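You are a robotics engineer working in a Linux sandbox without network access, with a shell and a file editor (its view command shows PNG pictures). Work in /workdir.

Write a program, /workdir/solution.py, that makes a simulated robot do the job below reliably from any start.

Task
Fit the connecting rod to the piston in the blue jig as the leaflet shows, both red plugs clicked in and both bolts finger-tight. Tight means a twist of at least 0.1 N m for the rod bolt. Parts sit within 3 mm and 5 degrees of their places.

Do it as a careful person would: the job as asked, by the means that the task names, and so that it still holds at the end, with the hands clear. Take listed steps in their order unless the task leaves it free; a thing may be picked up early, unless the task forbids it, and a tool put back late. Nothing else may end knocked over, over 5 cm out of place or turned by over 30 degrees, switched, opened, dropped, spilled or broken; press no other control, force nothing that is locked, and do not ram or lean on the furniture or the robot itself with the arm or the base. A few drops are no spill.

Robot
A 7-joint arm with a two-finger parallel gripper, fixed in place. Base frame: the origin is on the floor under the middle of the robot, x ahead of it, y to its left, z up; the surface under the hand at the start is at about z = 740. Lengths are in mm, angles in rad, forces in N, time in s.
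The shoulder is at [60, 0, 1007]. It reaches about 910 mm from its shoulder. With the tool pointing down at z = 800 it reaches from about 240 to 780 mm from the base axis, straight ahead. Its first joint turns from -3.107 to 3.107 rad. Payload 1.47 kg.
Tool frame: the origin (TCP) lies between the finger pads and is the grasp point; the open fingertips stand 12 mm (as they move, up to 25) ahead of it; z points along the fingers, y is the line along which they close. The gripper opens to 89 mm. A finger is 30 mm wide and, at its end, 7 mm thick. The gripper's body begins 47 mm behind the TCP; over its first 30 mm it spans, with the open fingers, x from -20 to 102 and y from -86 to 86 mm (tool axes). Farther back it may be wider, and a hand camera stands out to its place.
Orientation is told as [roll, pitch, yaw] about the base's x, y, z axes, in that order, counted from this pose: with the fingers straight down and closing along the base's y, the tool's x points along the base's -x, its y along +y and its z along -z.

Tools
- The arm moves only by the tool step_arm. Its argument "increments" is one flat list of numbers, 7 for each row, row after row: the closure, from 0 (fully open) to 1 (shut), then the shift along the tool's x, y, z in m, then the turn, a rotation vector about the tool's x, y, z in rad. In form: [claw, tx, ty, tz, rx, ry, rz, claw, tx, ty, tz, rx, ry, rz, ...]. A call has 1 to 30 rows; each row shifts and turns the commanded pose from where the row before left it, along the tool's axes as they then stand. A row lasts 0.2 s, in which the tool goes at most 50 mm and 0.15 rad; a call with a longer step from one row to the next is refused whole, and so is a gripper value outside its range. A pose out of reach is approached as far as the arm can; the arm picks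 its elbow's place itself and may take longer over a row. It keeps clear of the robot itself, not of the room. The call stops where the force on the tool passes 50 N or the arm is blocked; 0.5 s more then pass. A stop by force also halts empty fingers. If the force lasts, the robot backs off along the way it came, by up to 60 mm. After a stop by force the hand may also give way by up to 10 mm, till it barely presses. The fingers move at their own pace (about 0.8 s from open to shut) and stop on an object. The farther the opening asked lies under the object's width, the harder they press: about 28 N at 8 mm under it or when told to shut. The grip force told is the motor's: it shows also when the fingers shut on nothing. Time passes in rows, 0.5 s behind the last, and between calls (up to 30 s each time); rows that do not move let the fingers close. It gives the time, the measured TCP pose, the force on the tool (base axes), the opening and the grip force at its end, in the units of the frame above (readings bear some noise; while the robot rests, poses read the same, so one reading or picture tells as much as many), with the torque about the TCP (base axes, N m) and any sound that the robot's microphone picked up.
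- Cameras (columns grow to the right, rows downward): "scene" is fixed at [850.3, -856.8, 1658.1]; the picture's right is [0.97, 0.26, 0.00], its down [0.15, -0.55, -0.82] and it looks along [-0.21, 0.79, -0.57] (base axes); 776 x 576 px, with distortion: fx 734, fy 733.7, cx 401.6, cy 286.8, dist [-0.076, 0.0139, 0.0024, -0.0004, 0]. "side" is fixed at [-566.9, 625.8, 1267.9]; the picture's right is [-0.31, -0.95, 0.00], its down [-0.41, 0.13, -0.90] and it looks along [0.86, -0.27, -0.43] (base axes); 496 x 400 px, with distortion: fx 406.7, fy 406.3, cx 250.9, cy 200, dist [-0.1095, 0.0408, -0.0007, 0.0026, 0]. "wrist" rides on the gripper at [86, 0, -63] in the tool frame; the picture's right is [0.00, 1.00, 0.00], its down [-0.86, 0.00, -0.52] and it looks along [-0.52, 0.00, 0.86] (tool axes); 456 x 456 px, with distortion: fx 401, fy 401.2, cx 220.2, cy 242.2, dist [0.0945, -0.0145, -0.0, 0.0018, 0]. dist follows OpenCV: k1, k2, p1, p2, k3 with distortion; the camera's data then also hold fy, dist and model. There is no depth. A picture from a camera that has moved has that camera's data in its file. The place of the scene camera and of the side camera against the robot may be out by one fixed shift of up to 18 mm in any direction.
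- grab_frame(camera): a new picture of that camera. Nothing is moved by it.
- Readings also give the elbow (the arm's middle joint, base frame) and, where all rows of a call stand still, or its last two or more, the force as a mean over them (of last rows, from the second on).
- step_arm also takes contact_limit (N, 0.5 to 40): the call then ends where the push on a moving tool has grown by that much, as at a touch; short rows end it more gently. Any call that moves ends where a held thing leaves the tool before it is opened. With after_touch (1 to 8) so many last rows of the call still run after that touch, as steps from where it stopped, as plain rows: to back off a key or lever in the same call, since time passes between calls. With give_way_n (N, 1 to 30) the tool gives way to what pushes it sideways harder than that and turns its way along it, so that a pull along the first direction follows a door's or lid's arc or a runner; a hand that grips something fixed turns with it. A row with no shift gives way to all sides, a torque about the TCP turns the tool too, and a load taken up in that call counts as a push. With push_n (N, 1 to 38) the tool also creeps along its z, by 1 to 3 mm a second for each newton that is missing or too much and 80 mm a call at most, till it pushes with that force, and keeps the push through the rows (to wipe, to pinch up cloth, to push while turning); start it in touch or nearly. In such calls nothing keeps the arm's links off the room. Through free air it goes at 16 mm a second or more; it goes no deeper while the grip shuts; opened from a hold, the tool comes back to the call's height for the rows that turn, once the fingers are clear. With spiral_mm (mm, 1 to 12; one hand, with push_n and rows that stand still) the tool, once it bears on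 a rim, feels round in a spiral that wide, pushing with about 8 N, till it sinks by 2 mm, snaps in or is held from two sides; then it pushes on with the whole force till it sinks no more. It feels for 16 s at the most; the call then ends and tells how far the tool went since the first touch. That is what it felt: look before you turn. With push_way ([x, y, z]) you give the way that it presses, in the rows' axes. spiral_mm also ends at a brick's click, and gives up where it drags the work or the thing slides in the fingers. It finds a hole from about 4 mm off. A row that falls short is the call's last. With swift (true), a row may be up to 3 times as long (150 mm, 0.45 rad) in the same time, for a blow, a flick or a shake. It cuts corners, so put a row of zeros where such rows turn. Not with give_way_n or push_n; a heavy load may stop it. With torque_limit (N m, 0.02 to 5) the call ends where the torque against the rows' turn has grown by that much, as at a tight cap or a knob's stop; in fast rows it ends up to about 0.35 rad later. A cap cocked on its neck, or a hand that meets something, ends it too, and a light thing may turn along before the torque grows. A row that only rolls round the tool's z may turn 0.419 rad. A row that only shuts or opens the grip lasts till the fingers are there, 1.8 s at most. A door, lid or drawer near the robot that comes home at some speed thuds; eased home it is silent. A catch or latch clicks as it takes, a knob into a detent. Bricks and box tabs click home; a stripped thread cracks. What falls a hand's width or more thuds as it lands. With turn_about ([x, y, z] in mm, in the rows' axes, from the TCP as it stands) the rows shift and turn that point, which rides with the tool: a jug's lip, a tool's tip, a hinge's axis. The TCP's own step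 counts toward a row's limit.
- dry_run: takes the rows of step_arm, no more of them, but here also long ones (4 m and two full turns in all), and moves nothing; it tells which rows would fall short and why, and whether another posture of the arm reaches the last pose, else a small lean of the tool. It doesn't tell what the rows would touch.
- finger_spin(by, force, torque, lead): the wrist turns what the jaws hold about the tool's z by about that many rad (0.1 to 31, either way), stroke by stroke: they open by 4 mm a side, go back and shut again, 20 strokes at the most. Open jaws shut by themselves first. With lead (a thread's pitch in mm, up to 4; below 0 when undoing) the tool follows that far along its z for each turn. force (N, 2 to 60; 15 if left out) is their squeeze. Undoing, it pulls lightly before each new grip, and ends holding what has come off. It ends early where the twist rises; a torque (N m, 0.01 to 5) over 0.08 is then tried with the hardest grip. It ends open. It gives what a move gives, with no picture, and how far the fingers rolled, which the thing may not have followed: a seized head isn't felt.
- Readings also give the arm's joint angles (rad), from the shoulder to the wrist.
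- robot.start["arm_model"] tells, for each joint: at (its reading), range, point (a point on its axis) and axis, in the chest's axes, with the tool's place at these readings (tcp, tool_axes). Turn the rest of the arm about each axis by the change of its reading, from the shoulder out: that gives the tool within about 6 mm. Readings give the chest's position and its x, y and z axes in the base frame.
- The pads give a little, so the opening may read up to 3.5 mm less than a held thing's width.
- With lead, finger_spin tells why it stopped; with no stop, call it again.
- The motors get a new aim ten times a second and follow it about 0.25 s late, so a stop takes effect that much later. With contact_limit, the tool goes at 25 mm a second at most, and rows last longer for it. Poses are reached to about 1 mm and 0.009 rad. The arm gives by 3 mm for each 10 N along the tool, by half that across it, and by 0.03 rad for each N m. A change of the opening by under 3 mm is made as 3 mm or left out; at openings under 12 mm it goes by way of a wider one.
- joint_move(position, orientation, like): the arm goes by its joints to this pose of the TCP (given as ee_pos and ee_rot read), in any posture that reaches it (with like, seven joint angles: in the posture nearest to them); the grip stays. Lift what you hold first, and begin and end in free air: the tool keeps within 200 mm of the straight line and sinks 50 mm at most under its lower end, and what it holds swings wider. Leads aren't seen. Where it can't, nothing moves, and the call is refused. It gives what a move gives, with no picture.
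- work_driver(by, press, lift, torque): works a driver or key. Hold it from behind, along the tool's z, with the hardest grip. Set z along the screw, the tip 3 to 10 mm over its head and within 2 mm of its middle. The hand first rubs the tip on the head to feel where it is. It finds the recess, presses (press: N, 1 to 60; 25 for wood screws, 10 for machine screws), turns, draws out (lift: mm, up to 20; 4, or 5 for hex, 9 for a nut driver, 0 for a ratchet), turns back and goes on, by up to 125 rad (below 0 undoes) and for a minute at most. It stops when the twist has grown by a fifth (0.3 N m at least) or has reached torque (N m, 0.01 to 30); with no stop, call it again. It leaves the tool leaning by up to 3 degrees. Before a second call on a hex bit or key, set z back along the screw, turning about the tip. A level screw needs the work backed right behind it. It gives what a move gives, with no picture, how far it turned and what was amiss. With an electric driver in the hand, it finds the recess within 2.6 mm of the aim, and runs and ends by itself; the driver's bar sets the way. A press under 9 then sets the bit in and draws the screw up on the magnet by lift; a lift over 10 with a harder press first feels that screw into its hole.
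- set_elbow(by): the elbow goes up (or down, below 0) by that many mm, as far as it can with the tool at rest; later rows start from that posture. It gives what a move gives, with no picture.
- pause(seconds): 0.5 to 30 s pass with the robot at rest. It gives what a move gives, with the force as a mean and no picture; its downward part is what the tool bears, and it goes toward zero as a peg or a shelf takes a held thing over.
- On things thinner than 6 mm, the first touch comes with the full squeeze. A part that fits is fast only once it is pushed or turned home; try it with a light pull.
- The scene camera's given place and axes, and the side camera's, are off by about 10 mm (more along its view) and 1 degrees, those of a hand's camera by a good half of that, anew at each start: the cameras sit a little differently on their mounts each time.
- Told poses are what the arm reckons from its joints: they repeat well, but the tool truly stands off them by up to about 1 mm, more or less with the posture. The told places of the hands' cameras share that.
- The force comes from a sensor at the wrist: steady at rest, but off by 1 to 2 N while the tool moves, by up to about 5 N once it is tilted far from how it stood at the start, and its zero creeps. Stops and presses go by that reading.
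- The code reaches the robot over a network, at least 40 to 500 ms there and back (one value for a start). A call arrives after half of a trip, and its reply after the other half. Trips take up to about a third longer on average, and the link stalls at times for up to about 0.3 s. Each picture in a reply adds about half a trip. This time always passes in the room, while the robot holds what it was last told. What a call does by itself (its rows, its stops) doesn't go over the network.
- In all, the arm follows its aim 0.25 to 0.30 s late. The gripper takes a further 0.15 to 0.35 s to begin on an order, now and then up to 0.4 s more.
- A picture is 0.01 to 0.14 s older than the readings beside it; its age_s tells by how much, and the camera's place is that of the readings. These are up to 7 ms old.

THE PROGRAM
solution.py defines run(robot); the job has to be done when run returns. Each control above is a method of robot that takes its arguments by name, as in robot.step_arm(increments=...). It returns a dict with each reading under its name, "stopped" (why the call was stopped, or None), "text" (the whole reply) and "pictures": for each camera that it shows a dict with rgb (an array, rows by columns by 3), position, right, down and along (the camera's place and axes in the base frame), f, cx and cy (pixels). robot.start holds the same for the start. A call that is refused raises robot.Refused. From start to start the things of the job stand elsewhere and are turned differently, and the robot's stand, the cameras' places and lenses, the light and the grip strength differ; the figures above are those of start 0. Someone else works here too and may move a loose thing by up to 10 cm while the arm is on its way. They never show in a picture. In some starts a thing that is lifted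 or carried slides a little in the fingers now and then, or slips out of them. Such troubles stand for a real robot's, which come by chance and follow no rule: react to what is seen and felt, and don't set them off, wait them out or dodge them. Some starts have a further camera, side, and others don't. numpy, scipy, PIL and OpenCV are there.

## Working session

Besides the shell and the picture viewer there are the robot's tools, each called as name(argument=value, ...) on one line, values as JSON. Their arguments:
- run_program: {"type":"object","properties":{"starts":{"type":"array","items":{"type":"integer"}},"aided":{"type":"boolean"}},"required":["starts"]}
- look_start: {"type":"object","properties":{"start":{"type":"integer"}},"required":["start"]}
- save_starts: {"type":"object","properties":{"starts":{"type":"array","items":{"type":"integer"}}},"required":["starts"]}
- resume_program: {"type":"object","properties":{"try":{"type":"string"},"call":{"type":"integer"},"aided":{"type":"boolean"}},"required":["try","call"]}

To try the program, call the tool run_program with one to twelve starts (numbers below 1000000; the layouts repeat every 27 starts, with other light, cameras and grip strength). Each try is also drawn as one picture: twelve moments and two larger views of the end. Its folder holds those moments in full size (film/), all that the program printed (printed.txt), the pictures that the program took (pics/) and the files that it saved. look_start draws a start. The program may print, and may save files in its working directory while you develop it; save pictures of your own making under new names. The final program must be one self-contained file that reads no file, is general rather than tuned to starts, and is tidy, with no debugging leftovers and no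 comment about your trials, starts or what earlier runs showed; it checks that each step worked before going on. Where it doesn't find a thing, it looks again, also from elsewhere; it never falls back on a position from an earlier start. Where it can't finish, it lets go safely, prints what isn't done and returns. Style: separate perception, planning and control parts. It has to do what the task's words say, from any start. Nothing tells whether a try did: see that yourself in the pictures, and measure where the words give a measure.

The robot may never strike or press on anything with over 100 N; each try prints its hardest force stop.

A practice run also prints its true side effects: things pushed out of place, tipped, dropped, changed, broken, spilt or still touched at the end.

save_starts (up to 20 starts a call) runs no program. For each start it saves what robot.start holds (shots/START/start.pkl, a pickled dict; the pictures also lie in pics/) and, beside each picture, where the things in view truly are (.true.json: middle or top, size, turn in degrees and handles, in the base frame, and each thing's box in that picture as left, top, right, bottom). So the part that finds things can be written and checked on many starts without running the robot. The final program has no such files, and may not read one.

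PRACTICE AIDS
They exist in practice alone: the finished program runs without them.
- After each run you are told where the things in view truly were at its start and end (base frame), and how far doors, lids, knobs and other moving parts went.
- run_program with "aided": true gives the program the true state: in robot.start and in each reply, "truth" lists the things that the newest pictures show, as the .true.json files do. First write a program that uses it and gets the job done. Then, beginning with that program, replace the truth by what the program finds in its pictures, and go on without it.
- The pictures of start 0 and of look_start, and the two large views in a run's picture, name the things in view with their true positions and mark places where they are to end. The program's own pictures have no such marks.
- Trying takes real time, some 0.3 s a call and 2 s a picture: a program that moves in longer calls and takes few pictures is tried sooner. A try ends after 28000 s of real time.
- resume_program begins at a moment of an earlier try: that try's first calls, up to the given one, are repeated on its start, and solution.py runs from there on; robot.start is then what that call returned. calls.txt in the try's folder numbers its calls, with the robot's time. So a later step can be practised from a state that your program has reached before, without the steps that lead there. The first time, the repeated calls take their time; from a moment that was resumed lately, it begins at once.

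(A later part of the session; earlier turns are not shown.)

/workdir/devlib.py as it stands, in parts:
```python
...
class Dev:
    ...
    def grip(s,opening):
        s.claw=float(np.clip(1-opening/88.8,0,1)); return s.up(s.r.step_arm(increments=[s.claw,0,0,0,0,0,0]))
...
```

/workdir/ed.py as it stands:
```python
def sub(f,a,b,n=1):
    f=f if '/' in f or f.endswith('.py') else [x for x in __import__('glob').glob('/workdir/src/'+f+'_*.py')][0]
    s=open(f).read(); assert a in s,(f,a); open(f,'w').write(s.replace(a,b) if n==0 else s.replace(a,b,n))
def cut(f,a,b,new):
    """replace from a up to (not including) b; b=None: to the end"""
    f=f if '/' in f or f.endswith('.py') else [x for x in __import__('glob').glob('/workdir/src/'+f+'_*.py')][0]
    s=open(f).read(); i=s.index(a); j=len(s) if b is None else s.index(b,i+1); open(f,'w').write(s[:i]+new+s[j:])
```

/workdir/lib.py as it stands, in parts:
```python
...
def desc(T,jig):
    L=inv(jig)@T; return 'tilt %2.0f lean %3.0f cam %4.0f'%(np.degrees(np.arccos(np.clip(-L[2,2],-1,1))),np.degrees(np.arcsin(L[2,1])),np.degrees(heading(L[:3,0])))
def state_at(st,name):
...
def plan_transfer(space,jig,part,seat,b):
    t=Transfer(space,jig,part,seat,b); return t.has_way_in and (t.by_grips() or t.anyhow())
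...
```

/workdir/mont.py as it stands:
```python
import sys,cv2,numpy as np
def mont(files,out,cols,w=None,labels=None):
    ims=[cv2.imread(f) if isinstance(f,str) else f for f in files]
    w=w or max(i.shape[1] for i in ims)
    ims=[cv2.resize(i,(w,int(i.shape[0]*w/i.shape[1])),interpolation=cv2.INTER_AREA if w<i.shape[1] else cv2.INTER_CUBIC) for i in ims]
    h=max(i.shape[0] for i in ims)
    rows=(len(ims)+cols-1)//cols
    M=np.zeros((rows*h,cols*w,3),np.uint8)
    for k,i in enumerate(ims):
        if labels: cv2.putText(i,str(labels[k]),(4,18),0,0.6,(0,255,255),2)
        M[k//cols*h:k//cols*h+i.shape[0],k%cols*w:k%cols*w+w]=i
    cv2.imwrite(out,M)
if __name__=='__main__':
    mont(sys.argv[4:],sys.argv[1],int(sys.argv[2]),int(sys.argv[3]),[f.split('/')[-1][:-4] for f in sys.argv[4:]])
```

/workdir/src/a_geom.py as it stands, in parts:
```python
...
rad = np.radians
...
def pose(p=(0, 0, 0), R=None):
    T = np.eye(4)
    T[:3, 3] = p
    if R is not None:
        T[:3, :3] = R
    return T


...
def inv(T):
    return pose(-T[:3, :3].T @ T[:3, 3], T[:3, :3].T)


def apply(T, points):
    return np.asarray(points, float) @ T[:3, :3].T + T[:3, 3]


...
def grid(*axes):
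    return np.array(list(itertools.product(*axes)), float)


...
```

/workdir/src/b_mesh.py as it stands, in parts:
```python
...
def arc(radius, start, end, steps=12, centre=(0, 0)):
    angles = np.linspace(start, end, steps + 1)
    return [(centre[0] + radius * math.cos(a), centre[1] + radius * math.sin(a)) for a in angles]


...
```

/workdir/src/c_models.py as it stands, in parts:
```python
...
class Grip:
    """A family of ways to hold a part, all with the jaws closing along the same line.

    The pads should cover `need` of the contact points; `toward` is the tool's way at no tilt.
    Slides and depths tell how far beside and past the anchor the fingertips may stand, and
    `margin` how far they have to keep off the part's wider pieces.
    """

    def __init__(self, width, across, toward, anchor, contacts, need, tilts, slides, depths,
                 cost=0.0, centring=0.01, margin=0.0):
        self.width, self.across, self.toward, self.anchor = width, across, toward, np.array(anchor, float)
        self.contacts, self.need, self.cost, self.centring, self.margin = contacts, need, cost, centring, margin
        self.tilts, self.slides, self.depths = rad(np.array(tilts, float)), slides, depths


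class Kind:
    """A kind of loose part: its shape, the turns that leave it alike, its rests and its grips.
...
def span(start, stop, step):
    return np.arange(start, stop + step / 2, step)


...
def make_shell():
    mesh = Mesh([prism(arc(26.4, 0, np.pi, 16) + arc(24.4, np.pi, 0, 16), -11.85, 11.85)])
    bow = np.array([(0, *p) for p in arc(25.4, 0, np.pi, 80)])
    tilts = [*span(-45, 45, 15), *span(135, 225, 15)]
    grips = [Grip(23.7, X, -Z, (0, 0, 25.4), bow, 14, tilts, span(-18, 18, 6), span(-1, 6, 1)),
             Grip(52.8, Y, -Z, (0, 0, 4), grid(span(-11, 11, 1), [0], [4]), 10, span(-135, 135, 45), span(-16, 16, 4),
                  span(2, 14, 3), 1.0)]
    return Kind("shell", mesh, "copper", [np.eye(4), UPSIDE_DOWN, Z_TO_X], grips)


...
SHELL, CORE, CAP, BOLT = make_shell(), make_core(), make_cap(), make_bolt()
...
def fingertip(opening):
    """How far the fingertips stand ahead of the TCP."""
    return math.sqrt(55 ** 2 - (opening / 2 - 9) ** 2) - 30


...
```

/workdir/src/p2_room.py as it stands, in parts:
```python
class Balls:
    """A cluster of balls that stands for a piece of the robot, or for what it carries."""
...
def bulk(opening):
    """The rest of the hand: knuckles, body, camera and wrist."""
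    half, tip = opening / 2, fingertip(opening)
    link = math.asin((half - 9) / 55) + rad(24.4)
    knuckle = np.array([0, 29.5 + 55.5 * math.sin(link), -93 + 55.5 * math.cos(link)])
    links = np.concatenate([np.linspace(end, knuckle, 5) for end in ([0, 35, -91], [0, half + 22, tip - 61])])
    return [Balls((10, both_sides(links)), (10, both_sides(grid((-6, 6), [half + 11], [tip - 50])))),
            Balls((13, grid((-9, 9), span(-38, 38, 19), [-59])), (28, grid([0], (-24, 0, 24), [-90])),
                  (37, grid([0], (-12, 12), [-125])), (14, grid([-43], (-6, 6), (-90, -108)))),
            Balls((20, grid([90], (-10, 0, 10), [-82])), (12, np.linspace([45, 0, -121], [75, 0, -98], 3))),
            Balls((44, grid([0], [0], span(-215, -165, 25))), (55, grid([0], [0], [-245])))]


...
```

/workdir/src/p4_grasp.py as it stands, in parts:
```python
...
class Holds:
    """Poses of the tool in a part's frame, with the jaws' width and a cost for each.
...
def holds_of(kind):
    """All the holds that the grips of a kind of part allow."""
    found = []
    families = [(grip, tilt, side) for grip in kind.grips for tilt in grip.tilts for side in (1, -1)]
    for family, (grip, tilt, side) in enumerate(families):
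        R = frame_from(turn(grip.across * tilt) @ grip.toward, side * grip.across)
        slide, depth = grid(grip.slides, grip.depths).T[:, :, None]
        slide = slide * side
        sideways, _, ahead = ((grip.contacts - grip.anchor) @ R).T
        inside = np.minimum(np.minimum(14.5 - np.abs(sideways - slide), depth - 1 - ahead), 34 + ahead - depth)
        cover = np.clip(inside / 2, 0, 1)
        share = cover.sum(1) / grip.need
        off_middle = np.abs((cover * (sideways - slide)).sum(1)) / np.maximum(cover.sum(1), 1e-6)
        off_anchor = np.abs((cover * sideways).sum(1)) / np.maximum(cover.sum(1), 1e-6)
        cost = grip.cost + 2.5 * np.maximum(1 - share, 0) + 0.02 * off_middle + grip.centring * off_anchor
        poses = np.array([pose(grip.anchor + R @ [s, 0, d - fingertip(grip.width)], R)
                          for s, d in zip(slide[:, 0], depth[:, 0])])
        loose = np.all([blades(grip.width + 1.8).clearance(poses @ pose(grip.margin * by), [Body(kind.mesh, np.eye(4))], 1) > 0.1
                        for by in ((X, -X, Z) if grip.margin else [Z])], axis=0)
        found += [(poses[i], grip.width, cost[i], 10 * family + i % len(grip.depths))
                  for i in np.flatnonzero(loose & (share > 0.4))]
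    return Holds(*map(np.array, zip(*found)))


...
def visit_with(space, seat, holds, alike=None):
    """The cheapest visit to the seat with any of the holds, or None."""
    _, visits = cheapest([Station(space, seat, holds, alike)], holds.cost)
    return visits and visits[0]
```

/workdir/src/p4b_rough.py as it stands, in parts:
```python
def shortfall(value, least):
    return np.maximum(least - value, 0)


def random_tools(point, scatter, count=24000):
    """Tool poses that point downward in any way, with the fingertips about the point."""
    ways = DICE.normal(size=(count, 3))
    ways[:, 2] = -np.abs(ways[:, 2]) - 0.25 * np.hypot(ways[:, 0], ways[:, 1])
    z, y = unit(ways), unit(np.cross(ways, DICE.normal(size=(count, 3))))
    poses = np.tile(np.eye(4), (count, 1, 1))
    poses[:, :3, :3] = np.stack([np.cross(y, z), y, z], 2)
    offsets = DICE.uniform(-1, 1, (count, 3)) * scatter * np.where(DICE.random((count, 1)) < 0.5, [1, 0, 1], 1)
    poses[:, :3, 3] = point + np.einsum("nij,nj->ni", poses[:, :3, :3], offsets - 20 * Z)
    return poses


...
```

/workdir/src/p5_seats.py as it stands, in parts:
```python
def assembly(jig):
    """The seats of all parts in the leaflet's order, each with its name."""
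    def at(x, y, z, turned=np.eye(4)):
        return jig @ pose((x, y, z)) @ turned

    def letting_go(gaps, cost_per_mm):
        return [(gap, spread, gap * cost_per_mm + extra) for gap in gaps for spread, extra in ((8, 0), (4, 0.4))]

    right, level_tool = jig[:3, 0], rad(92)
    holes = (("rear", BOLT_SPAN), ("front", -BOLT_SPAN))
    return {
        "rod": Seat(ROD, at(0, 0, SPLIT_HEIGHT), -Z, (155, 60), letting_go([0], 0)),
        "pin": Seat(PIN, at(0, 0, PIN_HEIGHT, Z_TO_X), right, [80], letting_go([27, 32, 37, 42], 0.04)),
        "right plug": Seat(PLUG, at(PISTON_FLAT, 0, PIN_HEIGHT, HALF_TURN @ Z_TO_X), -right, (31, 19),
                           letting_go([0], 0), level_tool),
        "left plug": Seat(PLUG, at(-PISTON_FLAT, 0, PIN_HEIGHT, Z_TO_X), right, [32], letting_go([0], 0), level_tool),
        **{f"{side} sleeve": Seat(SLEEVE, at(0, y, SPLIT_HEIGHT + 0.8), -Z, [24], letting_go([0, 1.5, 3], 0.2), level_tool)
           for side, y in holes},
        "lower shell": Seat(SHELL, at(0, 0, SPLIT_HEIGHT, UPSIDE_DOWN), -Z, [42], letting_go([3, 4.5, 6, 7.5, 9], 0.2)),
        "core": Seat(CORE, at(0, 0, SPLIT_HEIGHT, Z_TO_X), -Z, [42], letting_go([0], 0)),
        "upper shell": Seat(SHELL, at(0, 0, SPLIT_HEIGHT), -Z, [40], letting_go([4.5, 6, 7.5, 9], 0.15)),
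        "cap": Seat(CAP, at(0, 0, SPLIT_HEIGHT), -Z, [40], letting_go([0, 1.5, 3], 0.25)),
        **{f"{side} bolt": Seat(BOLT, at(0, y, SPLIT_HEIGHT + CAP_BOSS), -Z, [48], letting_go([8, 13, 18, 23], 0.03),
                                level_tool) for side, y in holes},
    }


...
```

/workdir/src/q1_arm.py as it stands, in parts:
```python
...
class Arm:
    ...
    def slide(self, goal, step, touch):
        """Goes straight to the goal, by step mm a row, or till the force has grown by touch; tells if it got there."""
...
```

```bash
cd /workdir; cp -r src old/src_039; cat x2.py; cat lib.py | head -60; cat t7.py
```

```text
def experiment(job):
    arm,h,s=job.arm,job.handler,job.scene; J=s.jig; out=[]
    def tool(x,y,z,cam): return J@pose((x,y,z),spin(Z,rad(cam))[:3,:3]@np.diag([1.,-1,-1]))
    def goto(T):
        q,c=h.space().postures(T[None]); arm.travel(s.obstacles(),T,q[0])
    def model(): return ' '.join('%.1f'%b.clearance(arm.T[None],[s.jig_body,s.piston],40)[0] for b in [blades(round(arm.opening,0)),*bulk(round(arm.opening,0))])
    arm.set_jaws(16)
    goto(tool(-95,-80,200,0))
    for op,cs in ((16,(22,32,42,50,58)),):
        for c in cs:
            for z in (20,32,44,50,60,75,90,110):
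                arm.slide(tool(-26-48,-51.8-c,161.8-z,0),6,5)
                ok=arm.slide(tool(-26-6,-51.8-c,161.8-z,0),1.5,3); p=at(arm.T[:3,3])
                L('>>C op %d y>%.0f z>%.0f: %s x %.1f  model'%(op,-51.8-p[1],p[2]-161.8,'free' if ok else 'touch',-25.9-p[0]),model()); out.append((not ok,arm.T,arm.opening))
                arm.slide(tool(-26-48,-51.8-c,161.8-z,0),6,20)
            arm.slide(tool(-26-48,-51.8-c,161.8,0),6,5)
    pickle.dump((J,out),open('probe.pkl','wb')); job.to_do={}
# offline development helpers
import time,json,pickle,sys,glob,os
ORDER=sorted(glob.glob('/workdir/src/*.py'))
exec(compile(''.join(open(n).read() for n in ORDER),'ALL','exec'))
exec(open('/workdir/truthlib.py').read())
from mont import mont
np.set_printoptions(precision=2,suppress=True,linewidth=170)
def views_of(f,D=np.eye(4)):
    V=[]
    for s in pickle.load(open(f,'rb')):
        if 'wrist' in s['pictures']:
            d=s['pose']; v=View(s['pictures']['wrist'],pose(d['ee_pos'],Rotation.from_euler('xyz',d['ee_rot']).as_matrix()@TOOL_DOWN),d['opening']); v.T=v.told@D; v.tag=s.get('tag'); V.append(v)
    return V
def bgr(v,g=.75): return np.clip(255*(v.rgb[...,::-1]/255.)**g,0,255).astype(np.uint8)
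def overlay(v,bodies,others=(),size=640,crop=True,pad=12,draw=True):
    os_=[Outline(v,b,[*others,*[x for x in bodies if x is not b]]) for b in bodies]
    uv=np.concatenate([o.uv for o in os_]) if crop else np.array([[pad,pad],v.size-pad])
    if not len(uv): uv=np.array([[pad,pad],v.size-pad])
    c=(uv.min(0)+uv.max(0))/2; r=(uv.max(0)-uv.min(0)).max()/2+pad; s=size/(2*r)
    g=-1 if v.T[2,1]>0 else 1
    M=np.array([[g*s,0,size/2-g*s*c[0]],[0,g*s,size/2-g*s*c[1]]])
    im=cv2.warpAffine(bgr(v),M,(size,size),flags=cv2.INTER_CUBIC)
    if draw:
      for o in os_:
        for p in o.uv@M[:,:2].T+M[:,2]: cv2.circle(im,(int(p[0]*8),int(p[1]*8)),7,(0,255,0),-1,cv2.LINE_AA,3)
    return im
def load(run):
    f=sorted(glob.glob(f'/workdir/runs/{run}*/shots.pkl'))[-1]; d=pickle.load(open(f,'rb')); V=[]
    for s in d['shots']:
        v=View({**s['lens'],'rgb':cv2.imdecode(s['jpg'],1)},s['tool'],s['opening']); v.T=v.told@d.get('mount',s['mount']); v.tag=s['tag']; v.truth=s.get('truth'); V.append(v)
    return d,V
KINDS={k.name:k for k in STOCK}
def scene_of(st):
    J,F,P=pickle.load(open(f'/workdir/v/scene_{st}.pkl','rb')); M={'stand':STAND,'wide board':WIDE_BOARD,'narrow board':NARROW_BOARD,'leaflet':LEAFLET}
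    fixed={n:Body(M[n],T) for n,T in F.items()}; fixed.update(jig=Body(JIG,J),piston=Body(PISTON,J),room=Body(ROOM,J))
    parts=[Part(KINDS[n],T) for n,T in P if apply(inv(J),T[:3,3])[0]>-400 and apply(inv(J),T[:3,3])[0]<610][:11]+[Part(ROD,F['stand']@pose([0,0,STAND_HEIGHT]))]
    for p in parts:
        T=laid_down(p,J[2,3],rad(25),3.5)
        if T is not None: p.T,p.lying=T,True
    return Kinematics(pickle.load(open(f'/workdir/shots/{st}/start.pkl','rb'))),J,fixed,parts
def desc(T,jig):
    L=inv(jig)@T; return 'tilt %2.0f lean %3.0f cam %4.0f'%(np.degrees(np.arccos(np.clip(-L[2,2],-1,1))),np.degrees(np.arcsin(L[2,1])),np.degrees(heading(L[:3,0])))
def state_at(st,name):
    K,jig,fixed,parts=scene_of(st); done=[]
    for n,seat in assembly(jig).items():
        c=[p for p in parts if p.kind is seat.kind]
        if seat.kind is SHELL: c.sort(key=lambda p:-p.T[2,2]*seat.T[2,2])
        if seat.kind is PLUG: c.sort(key=lambda p:-p.T[:3,2]@seat.T[:3,2])
        parts.remove(c[0])
        if n==name: return jig,Space(K,[*fixed.values(),*parts,*done]),c[0],seat
        done.append(Part(seat.kind,seat.T))
def plan_transfer(space,jig,part,seat,b):
    t=Transfer(space,jig,part,seat,b); return t.has_way_in and (t.by_grips() or t.anyhow())
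MESHES={'jig':JIG,'piston':PISTON,'stand':STAND,'wide':WIDE_BOARD,'narrow':NARROW_BOARD,'leaflet':LEAFLET}
def restore(run,call):
    S=pickle.load(open(sorted(glob.glob(f'/workdir/runs/{run}*/state_{call}.pkl'))[-1],'rb'))['state']; s=Scene(S['jig']); s.white=S['white']
    s.fixtures={k:Body(MESHES[k.split()[0]],T) for k,T in S['fixtures'].items()}; s.loose=[Part(KINDS[p[0]],*p[1:]) for p in S['loose']]; s.fitted={k:Part(KINDS[p[0]],*p[1:]) for k,p in S['fitted'].items()}
    return Kinematics(S['start']),s
def nearest_piece(bodies,T,op,J):
    o=[]
exec(open('/workdir/lib.py').read())
def rs(r): return ''.join('L' if l[2] else 'J' for l in r) if r else 'NOROUTE'
for st in map(int,sys.argv[1:]):
    K,jig,fixed,parts=scene_of(st); done=[]
    q0=np.array([heading(jig[:3,3]),-.3,0,1.95,0,np.pi+.3-1.95,0]); T0=K.forward(q0)[0][0]
    for name,seat in assembly(jig).items():
        c=[p for p in parts if p.kind is seat.kind]
        if seat.kind is SHELL: c.sort(key=lambda p:-p.T[2,2]*seat.T[2,2])
        if seat.kind is PLUG: c.sort(key=lambda p:-p.T[:3,2]@seat.T[:3,2])
        if c:
            part=c[0]; parts.remove(part); space=Space(K,[*fixed.values(),*parts,*done])
            for k in range(4):
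                t=time.time(); plan=plan_transfer(space,jig,part,seat,0)
                if not plan:
                    print(st,name,apply(inv(jig),part.middle).round(),'NO PLAN',round(time.time()-t,1),flush=True); break
                v,s=plan; H=Holds(v.hold,v.width); c,w=cheapest([Station(space,s,H)],0)
                if not w: print(st,name,'NO PUT'); break
                w=w[0]
                t1=time.time()-t; t=time.time(); r=Router(space,v.width,load_of(part.kind,v.hold)).route(v.loaded_q,v.loaded,w.loaded_q,w.loaded)
                r0=Router(Space(K,[*space.bodies,part]),v.opening,None).route(q0,T0,v.empty_q,v.empty)
                print(st,'%-12s'%name,apply(inv(jig),part.T[:3,3]).round()[:2],'pick',desc(v.tool,jig),'w %.1f op %d'%(v.width,v.opening-v.width),'|','put %.1f'%c,desc(w.tool,jig),'gap',w.gap,'' if s is seat else 'STAGE %s'%apply(inv(jig),s.T[:3,3]).round(),'t %.1f %.1f'%(t1,time.time()-t),rs(r0),rs(r),flush=True)
                if s is seat: break
                part=Part(part.kind,s.T)
            else: print(st,name,'LOOP')
        done.append(Part(seat.kind,seat.T))
```

```bash
cd /workdir; ls -d runs/03[5-9]*; for r in runs/03[789]*; do echo $r; grep '>>' $r/log.txt | grep -v free | cut -c1-70 | awk '{printf "%s | ", $0} NR%2==0{print ""}' | sed 's/model//g' | head -34; done
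```

```text
runs/035_start8
runs/036_start8
runs/037_start8
runs/038_start8
runs/039_start8
runs/037_start8
>>A x 72..108 y>-14.8: touch z -66.6   34.9 40.0 40.0 -4.1 40.0 | >>A x 39..75 y>-14.9: touch z -78.3   3.7 20.7 8.8 -4.5 40.0 | 
>>A x 38..74 y>10.2: touch z -78.6   19.0 20.3 8.3 -3.9 40.0 | >>A x 103..139 y>-15.7: touch z -82.5   40.0 40.0 40.0 -6.5 40.0 | 
>>A x 111..147 y>-15.0: touch z -100.5   40.0 40.0 40.0 -6.7 40.0 | runs/038_start8
>>B op 16 y>-10 z>-0: touch x 14.0   -2.4 9.4 29.4 40.0 40.0 | >>B op 16 y>-10 z>-20: touch x 15.0   -1.4 0.1 10.6 40.0 40.0 | 
>>B op 16 y>-10 z>-32: touch x 12.9   -3.6 -3.1 0.8 40.0 40.0 | >>B op 16 y>-10 z>-45: touch x 14.0   4.0 -0.8 0.0 40.0 40.0 | 
>>B op 16 y>-10 z>-56: touch x 20.0   -1.5 10.0 -1.7 40.0 40.0 | >>B op 16 y>-10 z>-71: touch x 45.3   17.9 28.5 -3.3 40.0 40.0 | 
>>B op 16 y>-10 z>-85: touch x 52.9   24.7 27.6 -2.3 40.0 40.0 | >>B op 16 y>29 z>-32: touch x 8.5   7.6 -0.5 -1.9 40.0 40.0 | 
>>B op 16 y>28 z>-44: touch x 11.6   11.2 1.3 -2.0 40.0 40.0 | >>B op 16 y>28 z>-56: touch x 18.5   21.8 8.9 -2.6 40.0 40.0 | 
>>B op 16 y>28 z>-70: touch x 20.9   26.0 11.3 -0.7 40.0 40.0 | >>B op 16 y>28 z>-85: touch x 23.3   27.1 14.1 -3.0 40.0 33.0 | 
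>>B op 16 y>43 z>-44: touch x 10.4   23.6 0.6 -2.4 40.0 40.0 | >>B op 16 y>43 z>-55: touch x 16.7   29.8 6.9 -2.9 40.0 40.0 | 
>>B op 16 y>43 z>-70: touch x 18.1   37.5 8.6 -2.4 40.0 40.0 | >>B op 16 y>42 z>-84: touch x 18.0   37.4 8.7 -1.0 40.0 36.2 | 
>>B op 60 y>28 z>1: touch x 14.2   -1.5 9.6 31.2 40.0 40.0 | >>B op 60 y>28 z>-19: touch x 14.6   -1.8 3.6 12.2 40.0 40.0 | 
>>B op 60 y>28 z>-30: touch x 14.6   -1.8 -1.2 3.5 40.0 40.0 | >>B op 60 y>28 z>-43: touch x 13.6   0.3 -2.2 -0.2 40.0 40.0 | 
>>B op 60 y>28 z>-55: touch x 18.5   9.2 6.8 -2.5 40.0 40.0 | >>B op 60 y>29 z>-69: touch x 20.9   9.7 11.2 -0.8 40.0 40.0 | 
>>B op 60 y>28 z>-84: touch x 23.3   9.8 13.7 -3.1 40.0 33.8 | >>B op 60 y>50 z>-42: touch x 8.5   8.6 -1.2 1.5 40.0 40.0 | 
>>B op 60 y>50 z>-55: touch x 8.2   16.3 -1.2 0.0 40.0 40.0 | >>B op 88 y>60 z>-42: touch x 12.0   4.1 -1.7 12.1 40.0 40.0 | 
>>B op 88 y>60 z>-54: touch x 8.0   7.2 -3.7 10.0 40.0 40.0 | >>B op 88 y>60 z>-68: touch x 7.9   18.4 -1.6 9.4 40.0 40.0 | 
runs/039_start8
>>C op 16 y>22 z>-20: touch x 12.4   1.0 -1.5 9.9 37.0 40.0 | >>C op 16 y>22 z>-32: touch x 18.6   4.7 3.0 6.3 23.4 40.0 | 
>>C op 16 y>22 z>-44: touch x 19.3   9.9 4.4 5.4 14.5 40.0 | >>C op 16 y>22 z>-50: touch x 26.6   18.5 13.2 7.2 5.9 40.0 | 
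>>C op 16 y>22 z>-60: touch x 27.2   26.4 17.7 5.7 2.2 40.0 | >>C op 16 y>22 z>-75: touch x 28.1   24.3 18.5 4.2 1.3 40.0 | 
>>C op 16 y>22 z>-90: touch x 29.3   25.0 19.9 1.9 0.5 29.7 | >>C op 16 y>22 z>-110: touch x 30.0   15.0 8.9 -0.9 9.9 15.1 | 
>>C op 16 y>32 z>-32: touch x 18.8   12.6 7.6 6.4 27.9 40.0 | >>C op 16 y>32 z>-44: touch x 19.0   15.9 8.4 4.9 19.4 40.0 | 
>>C op 16 y>32 z>-49: touch x 26.8   22.6 15.9 7.3 11.9 40.0 | >>C op 16 y>32 z>-60: touch x 26.8   29.5 17.0 5.0 8.7 40.0 | 
>>C op 16 y>32 z>-75: touch x 27.9   32.3 18.2 4.9 7.6 40.0 | >>C op 16 y>32 z>-90: touch x 28.6   32.8 18.6 1.7 8.3 31.0 | 
>>C op 16 y>32 z>-110: touch x 28.3   15.4 11.1 0.9 17.7 16.3 | >>C op 16 y>41 z>-31: touch x 9.6   20.3 2.4 -0.7 37.8 40.0 | 
>>C op 16 y>42 z>-44: touch x 18.2   23.9 8.4 4.7 28.0 40.0 | >>C op 16 y>42 z>-50: touch x 18.0   26.9 8.2 0.8 25.5 40.0 | 
>>C op 16 y>42 z>-60: touch x 25.9   35.1 16.1 4.6 17.9 40.0 | >>C op 16 y>42 z>-75: touch x 25.6   40.0 16.1 4.5 17.3 40.0 | 
>>C op 16 y>42 z>-90: touch x 24.8   35.6 15.5 3.0 18.1 34.1 | >>C op 16 y>42 z>-110: touch x 23.0   15.5 13.0 2.3 25.1 20.3 | 
>>C op 16 y>50 z>-74: touch x 18.2   40.0 9.0 2.1 28.9 40.0 | >>C op 16 y>50 z>-89: touch x 20.1   35.9 12.5 4.6 27.6 36.2 | 
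```

```bash
cd /workdir; for r in runs/03[234]*; do grep -H -B1 -A1 -E 'slipped|did not come up' $r/log.txt | grep -E '!!!|recover' | sed 's#runs/##; s#/log.txt##' | cut -c1-130; done; python - <<'E'
from ed import *
sub('p2',"""                  (37, grid([0], (-12, 12), [-125])), (14, grid([-43], (-6, 6), (-90, -108)))),
            Balls((20, grid([90], (-10, 0, 10), [-82])), (12, np.linspace([45, 0, -121], [75, 0, -98], 3))),""",
"""                  (37, grid([0], (-12, 12), [-125])), (14, grid([-43], (-6, 6), (-90, -108))),
                  (8, grid([12], span(-36, 36, 12), [-39])), (12, grid([17], span(-32, 32, 16), (-59, -78)))),
            Balls((19, grid([90], (-3, 3), [-82])), (12, np.linspace([45, 0, -121], [75, 0, -98], 3))),""")
E
```

```text
034_start3:  !!! the shell did not come up [c546 p115]
034_start3-recover [ 54.7  -7.5 232.7] F[ 0.7 -1.   0.3] op 0.0 the force on the tool passed its limit at 50  [c546 p115]
034_start6:  !!! the shell did not come up [c454 p91]
034_start6-recover [409.5  -7.3  82.2] F[ 0.5 -1.3 -1.3] op 0.0 the held thing left the tool; the commanded p [c454 p91]
034_start7:  !!! the shell did not come up [c444 p91]
034_start7-recover [381.7  -3.3  78.6] F[-0.2  0.2  0.8] op 0.0 the held thing left the tool; the commanded p [c444 p91]
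034_start7:  !!! the shell did not come up [c483 p101]
034_start7-recover [403.9  -4.1  93.3] F[-0.1  0.4  0.4] op 0.0 the held thing left the tool; the commanded p [c483 p101]
034_start7:  !!! the shell did not come up [c841 p155]
034_start7-recover [577.9  27.3  62.1] F[0.  0.7 0.7] op 36.3 the held thing left the tool; the commanded p [c841 p155]
034_start8:  !!! the rod did not come up [c111 p28]
034_start8-recover [152.9  19.6 236.5] F[ 0.1  0.  -0.1] op 0.0 the held thing left the tool; the commanded p [c111 p28]
```

```bash
cd /workdir; ls -d runs/03[234]*; grep -h '!!!' runs/03[234]*/log.txt | sed 's/\[c.*//; s/^ *//' | sort | uniq -c; grep -H 'recover' runs/03[234]*/log.txt | sed 's#runs/##; s#/log.txt##' | cut -c1-120
```

```text
runs/032_start1
runs/033_start0
runs/033_start2
runs/033_start4
runs/034_start10
runs/034_start11
runs/034_start3
runs/034_start5
runs/034_start6
runs/034_start7
runs/034_start8
runs/034_start9
      7 !!! it does not get tight 
      1 !!! it does not go in 
      1 !!! it sits 1.1 mm and 8 degrees off 
      1 !!! it sits 1.3 mm and 8 degrees off 
      1 !!! it sits 1.4 mm and 9 degrees off 
      1 !!! it sits 2.8 mm and 8 degrees off 
      1 !!! it sits 3.0 mm and 2 degrees off 
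      1 !!! it sits 3.4 mm and 7 degrees off 
      1 !!! it sits 4.9 mm and 22 degrees off 
      1 !!! it sits 5.1 mm and 24 degrees off 
     13 !!! no good hold on the shell was found 
      6 !!! no rod is to be seen 
      1 !!! the arm was stopped on its way (stopped in row 12: the force on the tool changed by as much as was asked; the commanded pose now lies on the row's line, as far along as the tool got) 
      1 !!! the arm was stopped on its way (stopped in row 16: the force on the tool changed by as much as was asked; the commanded pose now lies on the row's line, as far along as the tool got) 
      4 !!! the arm was stopped on its way (stopped in row 17: the force on the tool changed by as much as was asked; the commanded pose now lies on the row's line, as far along as the tool got) 
      2 !!! the arm was stopped on its way (stopped in row 30: the force on the tool changed by as much as was asked; the commanded pose now lies on the row's line, as far along as the tool got) 
      1 !!! the arm was stopped on its way (stopped in row 3: the force on the tool changed by as much as was asked; the commanded pose now lies on the row's line, as far along as the tool got) 
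      1 !!! the arm was stopped on its way (stopped in row 5: the force on the tool changed by as much as was asked; the commanded pose now lies on the row's line, as far along as the tool got) 
      1 !!! the arm was stopped on its way (stopped in row 6: the force on the tool changed by as much as was asked; the commanded pose now lies on the row's line, as far along as the tool got) 
      1 !!! the arm was stopped on its way (stopped in row 8: the held thing left the tool; the commanded pose is now the measured one) 
      6 !!! the arm was stopped on its way (the held thing left the tool; the commanded pose is now the measured one) 
      3 !!! the bolt cannot be brought to its place as it is held 
      2 !!! the hand met something on its way to the sleeve 
      1 !!! the jaws did not close on the shell as they should 
      1 !!! the rod did not come up 
      5 !!! the shell did not come up 
      1 !!! the sleeve cannot be brought to its place as it is held 
      1 !!! the sleeve is no longer there 
     10 !!! there is no way to take the shell 
032_start1:recover [165.   48.3 253.5] F[ 0.1 -0.6  0.8] op 0.0 the held thing left the tool; the commanded p [c114 p28]
033_start0:recover [  7.1  36.3 248.5] F[-0.8 -1.8  0.2] op 11.5  [c259 p55]
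033_start0:recover [ -2.  -33.9 249.7] F[-1.6  0.6  0.3] op 11.5  [c345 p69]
033_start4:recover [-21.4 -35.8 282.9] F[0.8 0.2 1.2] op 13.2  [c765 p165]
033_start4:recover [-19.1 -36.1 286.1] F[ 1.1 -0.2  0.9] op 13.2  [c799 p170]
033_start4:recover [-19.9 -35.7 283.8] F[ 1.4 -0.6  0.8] op 13.2  [c834 p175]
034_start10:recover [518.2 -49.7 366.8] F[ 0.   0.1 -0.2] op 0.0 the held thing left the tool; the commanded p [c417 p81
034_start10:recover [187.   37.  243.9] F[-2.   0.3 -0.7] op 0.0 the held thing left the tool; the commanded p [c485 p97
034_start10:recover [573.3  56.4  64.3] F[-0.6  0.7 -0.4] op 27.5 the held thing left the tool; the commanded p [c613 p1
034_start11:recover [102.4 -62.7  76.4] F[-0.5  0.6 -0.3] op 15.7 the force on the tool changed by as much as w [c241 p5
034_start11:recover [101.8 -55.4  74.7] F[-0.7  0.  -0.4] op 15.7 the force on the tool changed by as much as w [c266 p5
034_start11:recover [ 97.8 -36.1  71.2] F[-0.4  0.4 -0.4] op 15.7 the force on the tool changed by as much as w [c292 p6
034_start3:recover [ 54.7  -7.5 232.7] F[ 0.7 -1.   0.3] op 0.0 the force on the tool passed its limit at 50  [c546 p115
034_start6:recover [409.5  -7.3  82.2] F[ 0.5 -1.3 -1.3] op 0.0 the held thing left the tool; the commanded p [c454 p91]
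034_start7:recover [381.7  -3.3  78.6] F[-0.2  0.2  0.8] op 0.0 the held thing left the tool; the commanded p [c444 p91]
034_start7:recover [403.9  -4.1  93.3] F[-0.1  0.4  0.4] op 0.0 the held thing left the tool; the commanded p [c483 p101
034_start7:recover [577.9  27.3  62.1] F[0.  0.7 0.7] op 36.3 the held thing left the tool; the commanded p [c841 p155]
034_start7:recover [576.9 -96.6  78.9] F[0.1 0.7 0.9] op 19.5 the held thing left the tool; the commanded p [c886 p165]
034_start7:recover [713.9  52.2  50.3] F[0.9 0.  1.6] op 14.5 the held thing left the tool; the commanded p [c1029 p191]
034_start8:recover [152.9  19.6 236.5] F[ 0.1  0.  -0.1] op 0.0 the held thing left the tool; the commanded p [c111 p28]
034_start8:recover [-118.3   -9.5  172.6] F[-0.1  0.3  0.2] op 0.0 the held thing left the tool; the commanded p [c305 p
```

```bash
cd /workdir; grep -E '^==|!!!|plan|ROUGH|SHOVE|recover|search|picked|review' runs/034_start10/log.txt | sed -n '/== core/,$p' | cut -c1-170 | head -50; echo; grep -E '^==|!!!|plan|ROUGH|SHOVE|recover|search|picked|review' runs/034_start7/log.txt | sed -n '/== upper/,$p' | cut -c1-150 | head -24
```

```text
== core 0.0 [c363 p73] clock 806 real 2182 cpu 321
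  plan ('[311.8 114.7  40.8] tilt 33 lean 15 cam -69', 'w 56.0 op 69', 'STAGE [560.  -7.  28.]') 3s
  picked op 55.1 refit 0.7 mm 0.0 deg [c395 p77]
  plan ('[559.7  -8.   53.4] tilt 0 lean 0 cam 75', 'w 32.0 op 45', '') 0s
  picked op 32.0 refit 0.2 mm 0.0 deg [c416 p81]
  !!! the arm was stopped on its way (the held thing left the tool; the commanded pose is now the measured one) [c417 p81]
recover [518.2 -49.7 366.8] F[ 0.   0.1 -0.2] op 0.0 the held thing left the tool; the commanded p [c417 p81]
search core [518.2 -49.7 341.9]
  review 5 new: core [517.1 -57.   28.7] lying 0.52 doubts [[357.0, 11.0], [255.0, -112.0], [621.0, -172.0]] lacking [] 4s [c434 p86]
== core 0.5 [c434 p86] clock 967 real 2306 cpu 340
  plan ('[517.1 -57.3  53.2] tilt 0 lean 0 cam 44', 'w 32.0 op 45', '') 0s
  picked op 32.0 refit 0.8 mm 0.0 deg [c449 p90]
== upper shell 0.0 [c465 p93] clock 1028 real 2354 cpu 343
  plan ('[346.3  23.5  46.9] tilt 0 lean 0 cam 77', 'w 23.7 op 37', '') 0s
  picked op 23.5 refit 0.4 mm 0.0 deg [c483 p97]
  !!! the arm was stopped on its way (the held thing left the tool; the commanded pose is now the measured one) [c485 p97]
recover [187.   37.  243.9] F[-2.   0.3 -0.7] op 0.0 the held thing left the tool; the commanded p [c485 p97]
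search shell [193.9  37.5 208.9]
  review 6 new: shell [185.7  71.2  26.6] lying 0.58 doubts [[261.0, -109.0], [204.0, 17.0], [93.0, -64.0]] lacking [] 18s [c509 p103]
== upper shell 0.5 [c509 p103] clock 1114 real 2451 cpu 366
  plan ('[196.7  68.2  39.6] tilt 45 lean -0 cam -15', 'w 52.8 op 66', 'STAGE [540.  -97.   26.4]') 5s
  picked op 52.4 refit 0.3 mm 0.0 deg [c536 p107]
  plan ('[ 553.7 -109.1   34.5] tilt 45 lean -0 cam -45', 'w 52.8 op 66', 'STAGE [547.2 -10.4  11.8]') 10s
  picked op 52.4 refit 0.3 mm 0.2 deg [c559 p111]
  plan ('[542.1 -12.2  29.9] tilt 45 lean 0 cam 15', 'w 52.8 op 66', 'STAGE [560.   -7.   26.4]') 6s
  picked op 52.4 refit 0.1 mm 0.1 deg [c585 p115]
  plan ('[571.4 -18.6  34.5] tilt 45 lean -0 cam -45', 'w 52.8 op 66', 'STAGE [547.2 -10.4  11.8]') 9s
  picked op 52.4 refit 0.9 mm 0.1 deg [c611 p119]
  !!! the arm was stopped on its way (the held thing left the tool; the commanded pose is now the measured one) [c613 p119]
recover [573.3  56.4  64.3] F[-0.6  0.7 -0.4] op 27.5 the held thing left the tool; the commanded p [c613 p119]
search shell [577.7  68.6  39.9]
  review 5 new: shell [600.1  68.3  27.1] lying 0.59 doubts [[273.0, -97.0], [252.0, -106.0], [291.0, -91.0]] lacking [] 4s [c635 p124]
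== upper shell 1.0 [c635 p124] clock 1423 real 2728 cpu 413
  plan ('[610.1  54.1  34.5] tilt 45 lean 0 cam 125', 'w 52.8 op 66', 'STAGE [569.3 -16.3  11.9]') 9s
  picked op 52.4 refit 0.3 mm 0.0 deg [c652 p128]
  plan ('[574.7 -20.7  29.8] tilt 45 lean -0 cam -45', 'w 52.8 op 66', 'STAGE [560.   -7.   26.4]') 7s
  picked op 52.4 refit 0.6 mm 0.2 deg [c674 p132]
  plan ('[543.7 -11.6  34.6] tilt 45 lean 0 cam 15', 'w 52.8 op 66', 'STAGE [572.7  -3.6  11.9]') 10s
  picked op 52.4 refit 0.7 mm 0.1 deg [c701 p136]
  plan ('[580.3  -1.   29.9] tilt 45 lean 0 cam 21', 'w 52.8 op 66', 'STAGE [480.   38.   26.4]') 7s
  picked op 52.4 refit 0.2 mm 0.0 deg [c730 p140]
  plan ('[484.9  21.5  34.4] tilt 45 lean 0 cam 105', 'w 52.8 op 66', 'STAGE [ 549.3 -106.3   11.9]') 9s
  picked op 52.4 refit 0.1 mm 0.1 deg [c754 p144]
  !!! no good hold on the shell was found [c762 p144]
== upper shell 1.5 [c762 p144] clock 1738 real 3048 cpu 464
  plan ('[ 554.6 -110.6   29.7] tilt 45 lean -0 cam -45', 'w 52.8 op 66', 'STAGE [380.   38.   26.4]') 7s
  picked op 52.4 refit 0.8 mm 0.1 deg [c777 p148]
  plan ('[391.9  26.7  34.3] tilt 45 lean 0 cam 135', 'w 52.8 op 66', 'STAGE [572.7 -10.4  11.9]') 9s
  picked op 52.4 refit 0.2 mm 0.2 deg [c806 p152]
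  plan ('[580.6 -12.3  29.9] tilt 45 lean -0 cam -18', 'w 52.8 op 66', 'STAGE [560.   -7.   26.4]') 7s

== upper shell 0.0 [c426 p87] clock 837 real 2187 cpu 301
  plan ('[381.8  -3.7  47.4] tilt 0 lean 0 cam 107', 'w 23.7 op 37', '') 0s
  !!! the shell did not come up [c444 p91]
recover [381.7  -3.3  78.6] F[-0.2  0.2  0.8] op 0.0 the held thing left the tool; the commanded p [c444 p91]
search shell [381.7  -3.1  45.3]
  review 6 new: shell [404.5  -3.8   0.9] lying 0.63 doubts [[285.0, -79.0], [621.0, -16.0], [621.0, 2.0], [219.0, -61.0], [219.0, -43.0], [621.0, 146
== upper shell 0.5 [c467 p97] clock 895 real 2249 cpu 320
  plan ('[404.3  -4.   48.3] tilt 0 lean -0 cam 143', 'w 23.7 op 37', '') 0s
  !!! the shell did not come up [c483 p101]
recover [403.9  -4.1  93.3] F[-0.1  0.4  0.4] op 0.0 the held thing left the tool; the commanded p [c483 p101]
search shell [403.9  -4.1  58.5]
  review 6 new: shell [373.2 -72.8  27.2] lying 0.58 doubts [[276.0, -82.0], [291.0, -76.0], [306.0, -82.0]] lacking [] 9s [c507 p107]
== upper shell 1.0 [c507 p107] clock 965 real 2311 cpu 332
  plan ('[388.9 -66.8  34.7] tilt 45 lean -0 cam -158', 'w 52.8 op 66', 'STAGE [571.4  31.4  11.9]') 9s
  picked op 52.5 refit 0.6 mm 0.2 deg [c528 p111]
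  plan ('[576.7  27.5  30.2] tilt 45 lean 0 cam -31', 'w 52.8 op 66', 'STAGE [379.9  83.1  26.4]') 6s
  picked op 52.5 refit 0.5 mm 0.1 deg [c561 p115]
  plan ('[387.2  68.6  34.4] tilt 45 lean 0 cam 121', 'w 52.8 op 66', 'STAGE [571.4  31.4  11.9]') 8s
  picked op 52.5 refit 0.4 mm 0.1 deg [c589 p119]
  plan ('[578.3  27.8  30.3] tilt 45 lean -0 cam 150', 'w 52.8 op 66', 'STAGE [559.9 -96.9  26.4]') 7s
  picked op 52.5 refit 0.3 mm 0.2 deg [c614 p123]
  plan ('[575.  -89.1  35.1] tilt 45 lean 0 cam 29', 'w 52.8 op 66', 'STAGE [ 566.5 -108.4   11.9]') 10s
  picked op 52.5 refit 0.4 mm 0.2 deg [c635 p127]
  !!! no good hold on the shell was found [c642 p127]
```

```bash
cd /workdir; python - <<'E'
from ed import *
sub('c',"""    Slides and depths tell how far beside and past the anchor the fingertips may stand, and
    `margin` how far they have to keep off the part's wider pieces.
""","""    Slides and depths tell how far beside and past the anchor the fingertips may stand, `margin` how
    far they have to keep off the part's wider pieces, and `reserve` how far it should be able to slide.
""")
sub('c',"cost=0.0, centring=0.01, margin=0.0):","cost=0.0, centring=0.01, margin=0.0, reserve=0.0):")
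sub('c',"""        self.tilts, self.slides, self.depths = rad(np.array(tilts, float)), slides, depths
""","""        self.tilts, self.slides, self.depths, self.reserve = rad(np.array(tilts, float)), slides, depths, reserve
""")
cut('c',"    tilts = [*span(-45, 45, 15), *span(135, 225, 15)]","    return Kind(\"shell\"","""    grips = [Grip(23.7, X, -Z, (0, 0, 25.4), bow, 14, span(-45, 45, 15), span(-12, 12, 6), span(3, 13, 2), reserve=10),
             Grip(23.7, X, -Z, (0, 0, 25.4), bow, 14, span(135, 225, 15), span(-30, 30, 3), span(-13, 4, 2), reserve=10),
             Grip(52.8, Y, -Z, (0, 0, 1), grid(span(-11, 11, 1), [0], [1]), 10, span(-180, 165, 15), span(-15, 15, 5),
                  span(2, 14, 4), 1.0, reserve=10)]
""")
sub('p4_grasp.py'.replace('p4_grasp.py','/workdir/src/p4_grasp.py'),"""        poses = np.array([pose(grip.anchor""","""        cost += 0.4 * np.clip(grip.reserve - inside.max(1), 0, grip.reserve)
        poses = np.array([pose(grip.anchor""")
sub('p5',"letting_go([3, 4.5, 6, 7.5, 9], 0.2)","letting_go([3, 5, 7, 9, 11, 13], 0.15)")
sub('p5',"letting_go([4.5, 6, 7.5, 9], 0.15)","letting_go([6.5, 8.5, 10.5, 12.5, 14.5], 0.12)")
E
cat > t32.py <<'E'
exec(open('/workdir/lib.py').read())
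def reserve(hold,w):
    P=apply(inv(hold),np.array([(0,*p) for p in arc(25.4,0,np.pi,80)])); tip=fingertip(w)
    return np.minimum(14.5-abs(P[:,0]),tip-1-P[:,2]).max(), (tip-P[abs(P[:,0])<14.5,2]).max()
print(len(holds_of(SHELL)))
for st in map(int,sys.argv[1:]):
  for name in('lower shell','upper shell'):
    jig,space,part,seat=state_at(st,name); t=time.time()
    p=plan_transfer(space,jig,part,seat,0)
    if not p: print(st,name,'none'); continue
    v,s=p; w=visit_with(space,s,Holds(v.hold,v.width))
    print(st,name,desc(v.tool,jig),'w',v.width,'res %.1f %.1f'%reserve(v.hold,v.width),'|',desc(w.tool,jig),'gap',w.gap,s is seat,'%.1fs'%(time.time()-t),flush=True)
E
export OMP_NUM_THREADS=1 OPENBLAS_NUM_THREADS=1; python t32.py 0 1 3 4 6 8
```

```text
3320
0 lower shell tilt  0 lean   0 cam    7 w 23.7 res 9.9 16.4 | tilt  0 lean  -0 cam  165 gap 0 False 10.1s
0 upper shell tilt 45 lean   0 cam  -94 w 23.7 res 10.2 12.4 | tilt 45 lean   0 cam  -45 gap 0 False 3.8s
1 lower shell tilt 45 lean  -0 cam   84 w 52.8 res 5.7 6.7 | tilt 45 lean  -0 cam   90 gap 0 False 9.3s
1 upper shell tilt 15 lean  -0 cam   82 w 23.7 res 8.9 9.9 | tilt 15 lean   0 cam   90 gap 14.5 True 1.5s
3 lower shell tilt 15 lean   0 cam  159 w 23.7 res 10.0 11.0 | tilt 15 lean   0 cam   90 gap 13 True 8.4s
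3 upper shell tilt  0 lean   0 cam  -95 w 23.7 res 10.0 11.0 | tilt  0 lean   0 cam   90 gap 14.5 True 1.9s
4 lower shell tilt 15 lean   0 cam  -69 w 23.7 res 10.0 11.0 | tilt 15 lean   0 cam   90 gap 13 True 9.2s
4 upper shell tilt  0 lean   0 cam  -68 w 23.7 res 10.0 11.0 | tilt  0 lean   0 cam   90 gap 14.5 True 2.1s
6 lower shell tilt 30 lean  -0 cam   85 w 23.7 res 9.3 10.3 | tilt 30 lean   0 cam   90 gap 13 True 7.8s
6 upper shell tilt 15 lean  -0 cam   84 w 23.7 res 8.9 9.9 | tilt 15 lean   0 cam   90 gap 14.5 True 1.9s
8 lower shell tilt 15 lean  -0 cam -121 w 23.7 res 10.0 11.0 | tilt 15 lean   0 cam   90 gap 13 True 9.0s
8 upper shell tilt 15 lean   0 cam   75 w 23.7 res 8.8 9.9 | tilt 15 lean   0 cam   90 gap 14.5 True 1.9s
```

```bash
cd /workdir; python - <<'E'
from ed import *
sub('c',"span(135, 225, 15), span(-30, 30, 3), span(-13, 4, 2), reserve=10)","span(135, 225, 15), span(-24, 24, 6), span(-5, 5, 1), reserve=8)")
sub('/workdir/src/p4_grasp.py',"""        cost += 0.4 * np.clip(grip.reserve - inside.max(1), 0, grip.reserve)
""","""        behind = np.max((depth - 1 - ahead) * (inside > 0) * (np.abs(sideways - slide) < 12), axis=1)
        cost += 0.4 * shortfall(behind, grip.reserve)
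""")
sub('/workdir/src/p4_grasp.py',"10 * family + i","20 * family + i")
cut('/workdir/src/p4b_rough.py',"def shortfall","def random_tools","")
sub('p5',"letting_go([3, 5, 7, 9, 11, 13], 0.15)","letting_go([3, 5, 7, 9, 11], 0.2)")
E
cat src/a_geom.py | sed -n 1,122p
```

```text
"""Fits the connecting rod to the piston in the blue jig, step by step as the leaflet shows.

Lengths are in mm, angles in rad, poses are 4 x 4 matrices in the base frame.
The jig frame has its origin on the bench under the piston, x to the right along the
gudgeon pin, y towards the wall and z up.
"""
import collections
import contextlib
import copy
import functools
import itertools
import math

import cv2
import numpy as np
from scipy import ndimage
from scipy.sparse import csgraph
from scipy.spatial.transform import Rotation

# ======================================================================================
# Geometry
# ======================================================================================

X, Y, Z = np.eye(3)
TOOL_DOWN = np.diag([-1.0, 1.0, -1.0])
DICE = np.random.default_rng(0)
rad = np.radians


def unit(v):
    v = np.asarray(v, float)
    return v / np.maximum(np.linalg.norm(v, axis=-1, keepdims=True), 1e-12)


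def turn(rotvec):
    return Rotation.from_rotvec(rotvec).as_matrix()


def rotvec(R):
    return Rotation.from_matrix(R).as_rotvec()


def pose(p=(0, 0, 0), R=None):
    T = np.eye(4)
    T[:3, 3] = p
    if R is not None:
        T[:3, :3] = R
    return T


def spin(axis, angle):
    return pose(R=turn(np.asarray(axis) * angle))


def shifted(T, d):
    """T, a pose or many, moved by d, given in the frame that T is given in."""
    moved = np.array(T)
    moved[..., :3, 3] += d
    return moved


def inv(T):
    return pose(-T[:3, :3].T @ T[:3, 3], T[:3, :3].T)


def apply(T, points):
    return np.asarray(points, float) @ T[:3, :3].T + T[:3, 3]


def twist(v):
    """The small motion with shift v[:3] and turn v[3:]."""
    return pose(v[:3], turn(v[3:]))


def frame_from(z, y):
    """Rotation whose z axis is z and whose y axis is as near to y as may be."""
    z = unit(z)
    y = unit(y - z * np.dot(y, z))
    return np.column_stack([np.cross(y, z), y, z])


def heading(v):
    return math.atan2(v[1], v[0])


def level(angle):
    return np.array([math.cos(angle), math.sin(angle), 0.0])


def angle_between(a, b):
    return math.acos(float(np.clip(np.dot(unit(a), unit(b)), -1, 1)))


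def gap(A, B):
    """Distance and angle between two poses."""
    return np.linalg.norm(A[:3, 3] - B[:3, 3]), np.linalg.norm(rotvec(A[:3, :3].T @ B[:3, :3]))


def between(A, B, s):
    return pose(A[:3, 3] + s * (B[:3, 3] - A[:3, 3]),
                A[:3, :3] @ turn(s * rotvec(A[:3, :3].T @ B[:3, :3])))


def in_box(points, low, high):
    inside = (points > low) & (points < high)
    return inside[..., 0] & inside[..., 1] & inside[..., -1]


def grid(*axes):
    return np.array(list(itertools.product(*axes)), float)


def thinned(points, cell):
    """One of the points from each cube of that size."""
    return points[np.unique(np.floor(points / cell), axis=0, return_index=True)[1]]


Z_TO_X = spin(Y, np.pi / 2)
HALF_TURN = spin(Z, np.pi)
UPSIDE_DOWN = spin(X, np.pi)
```

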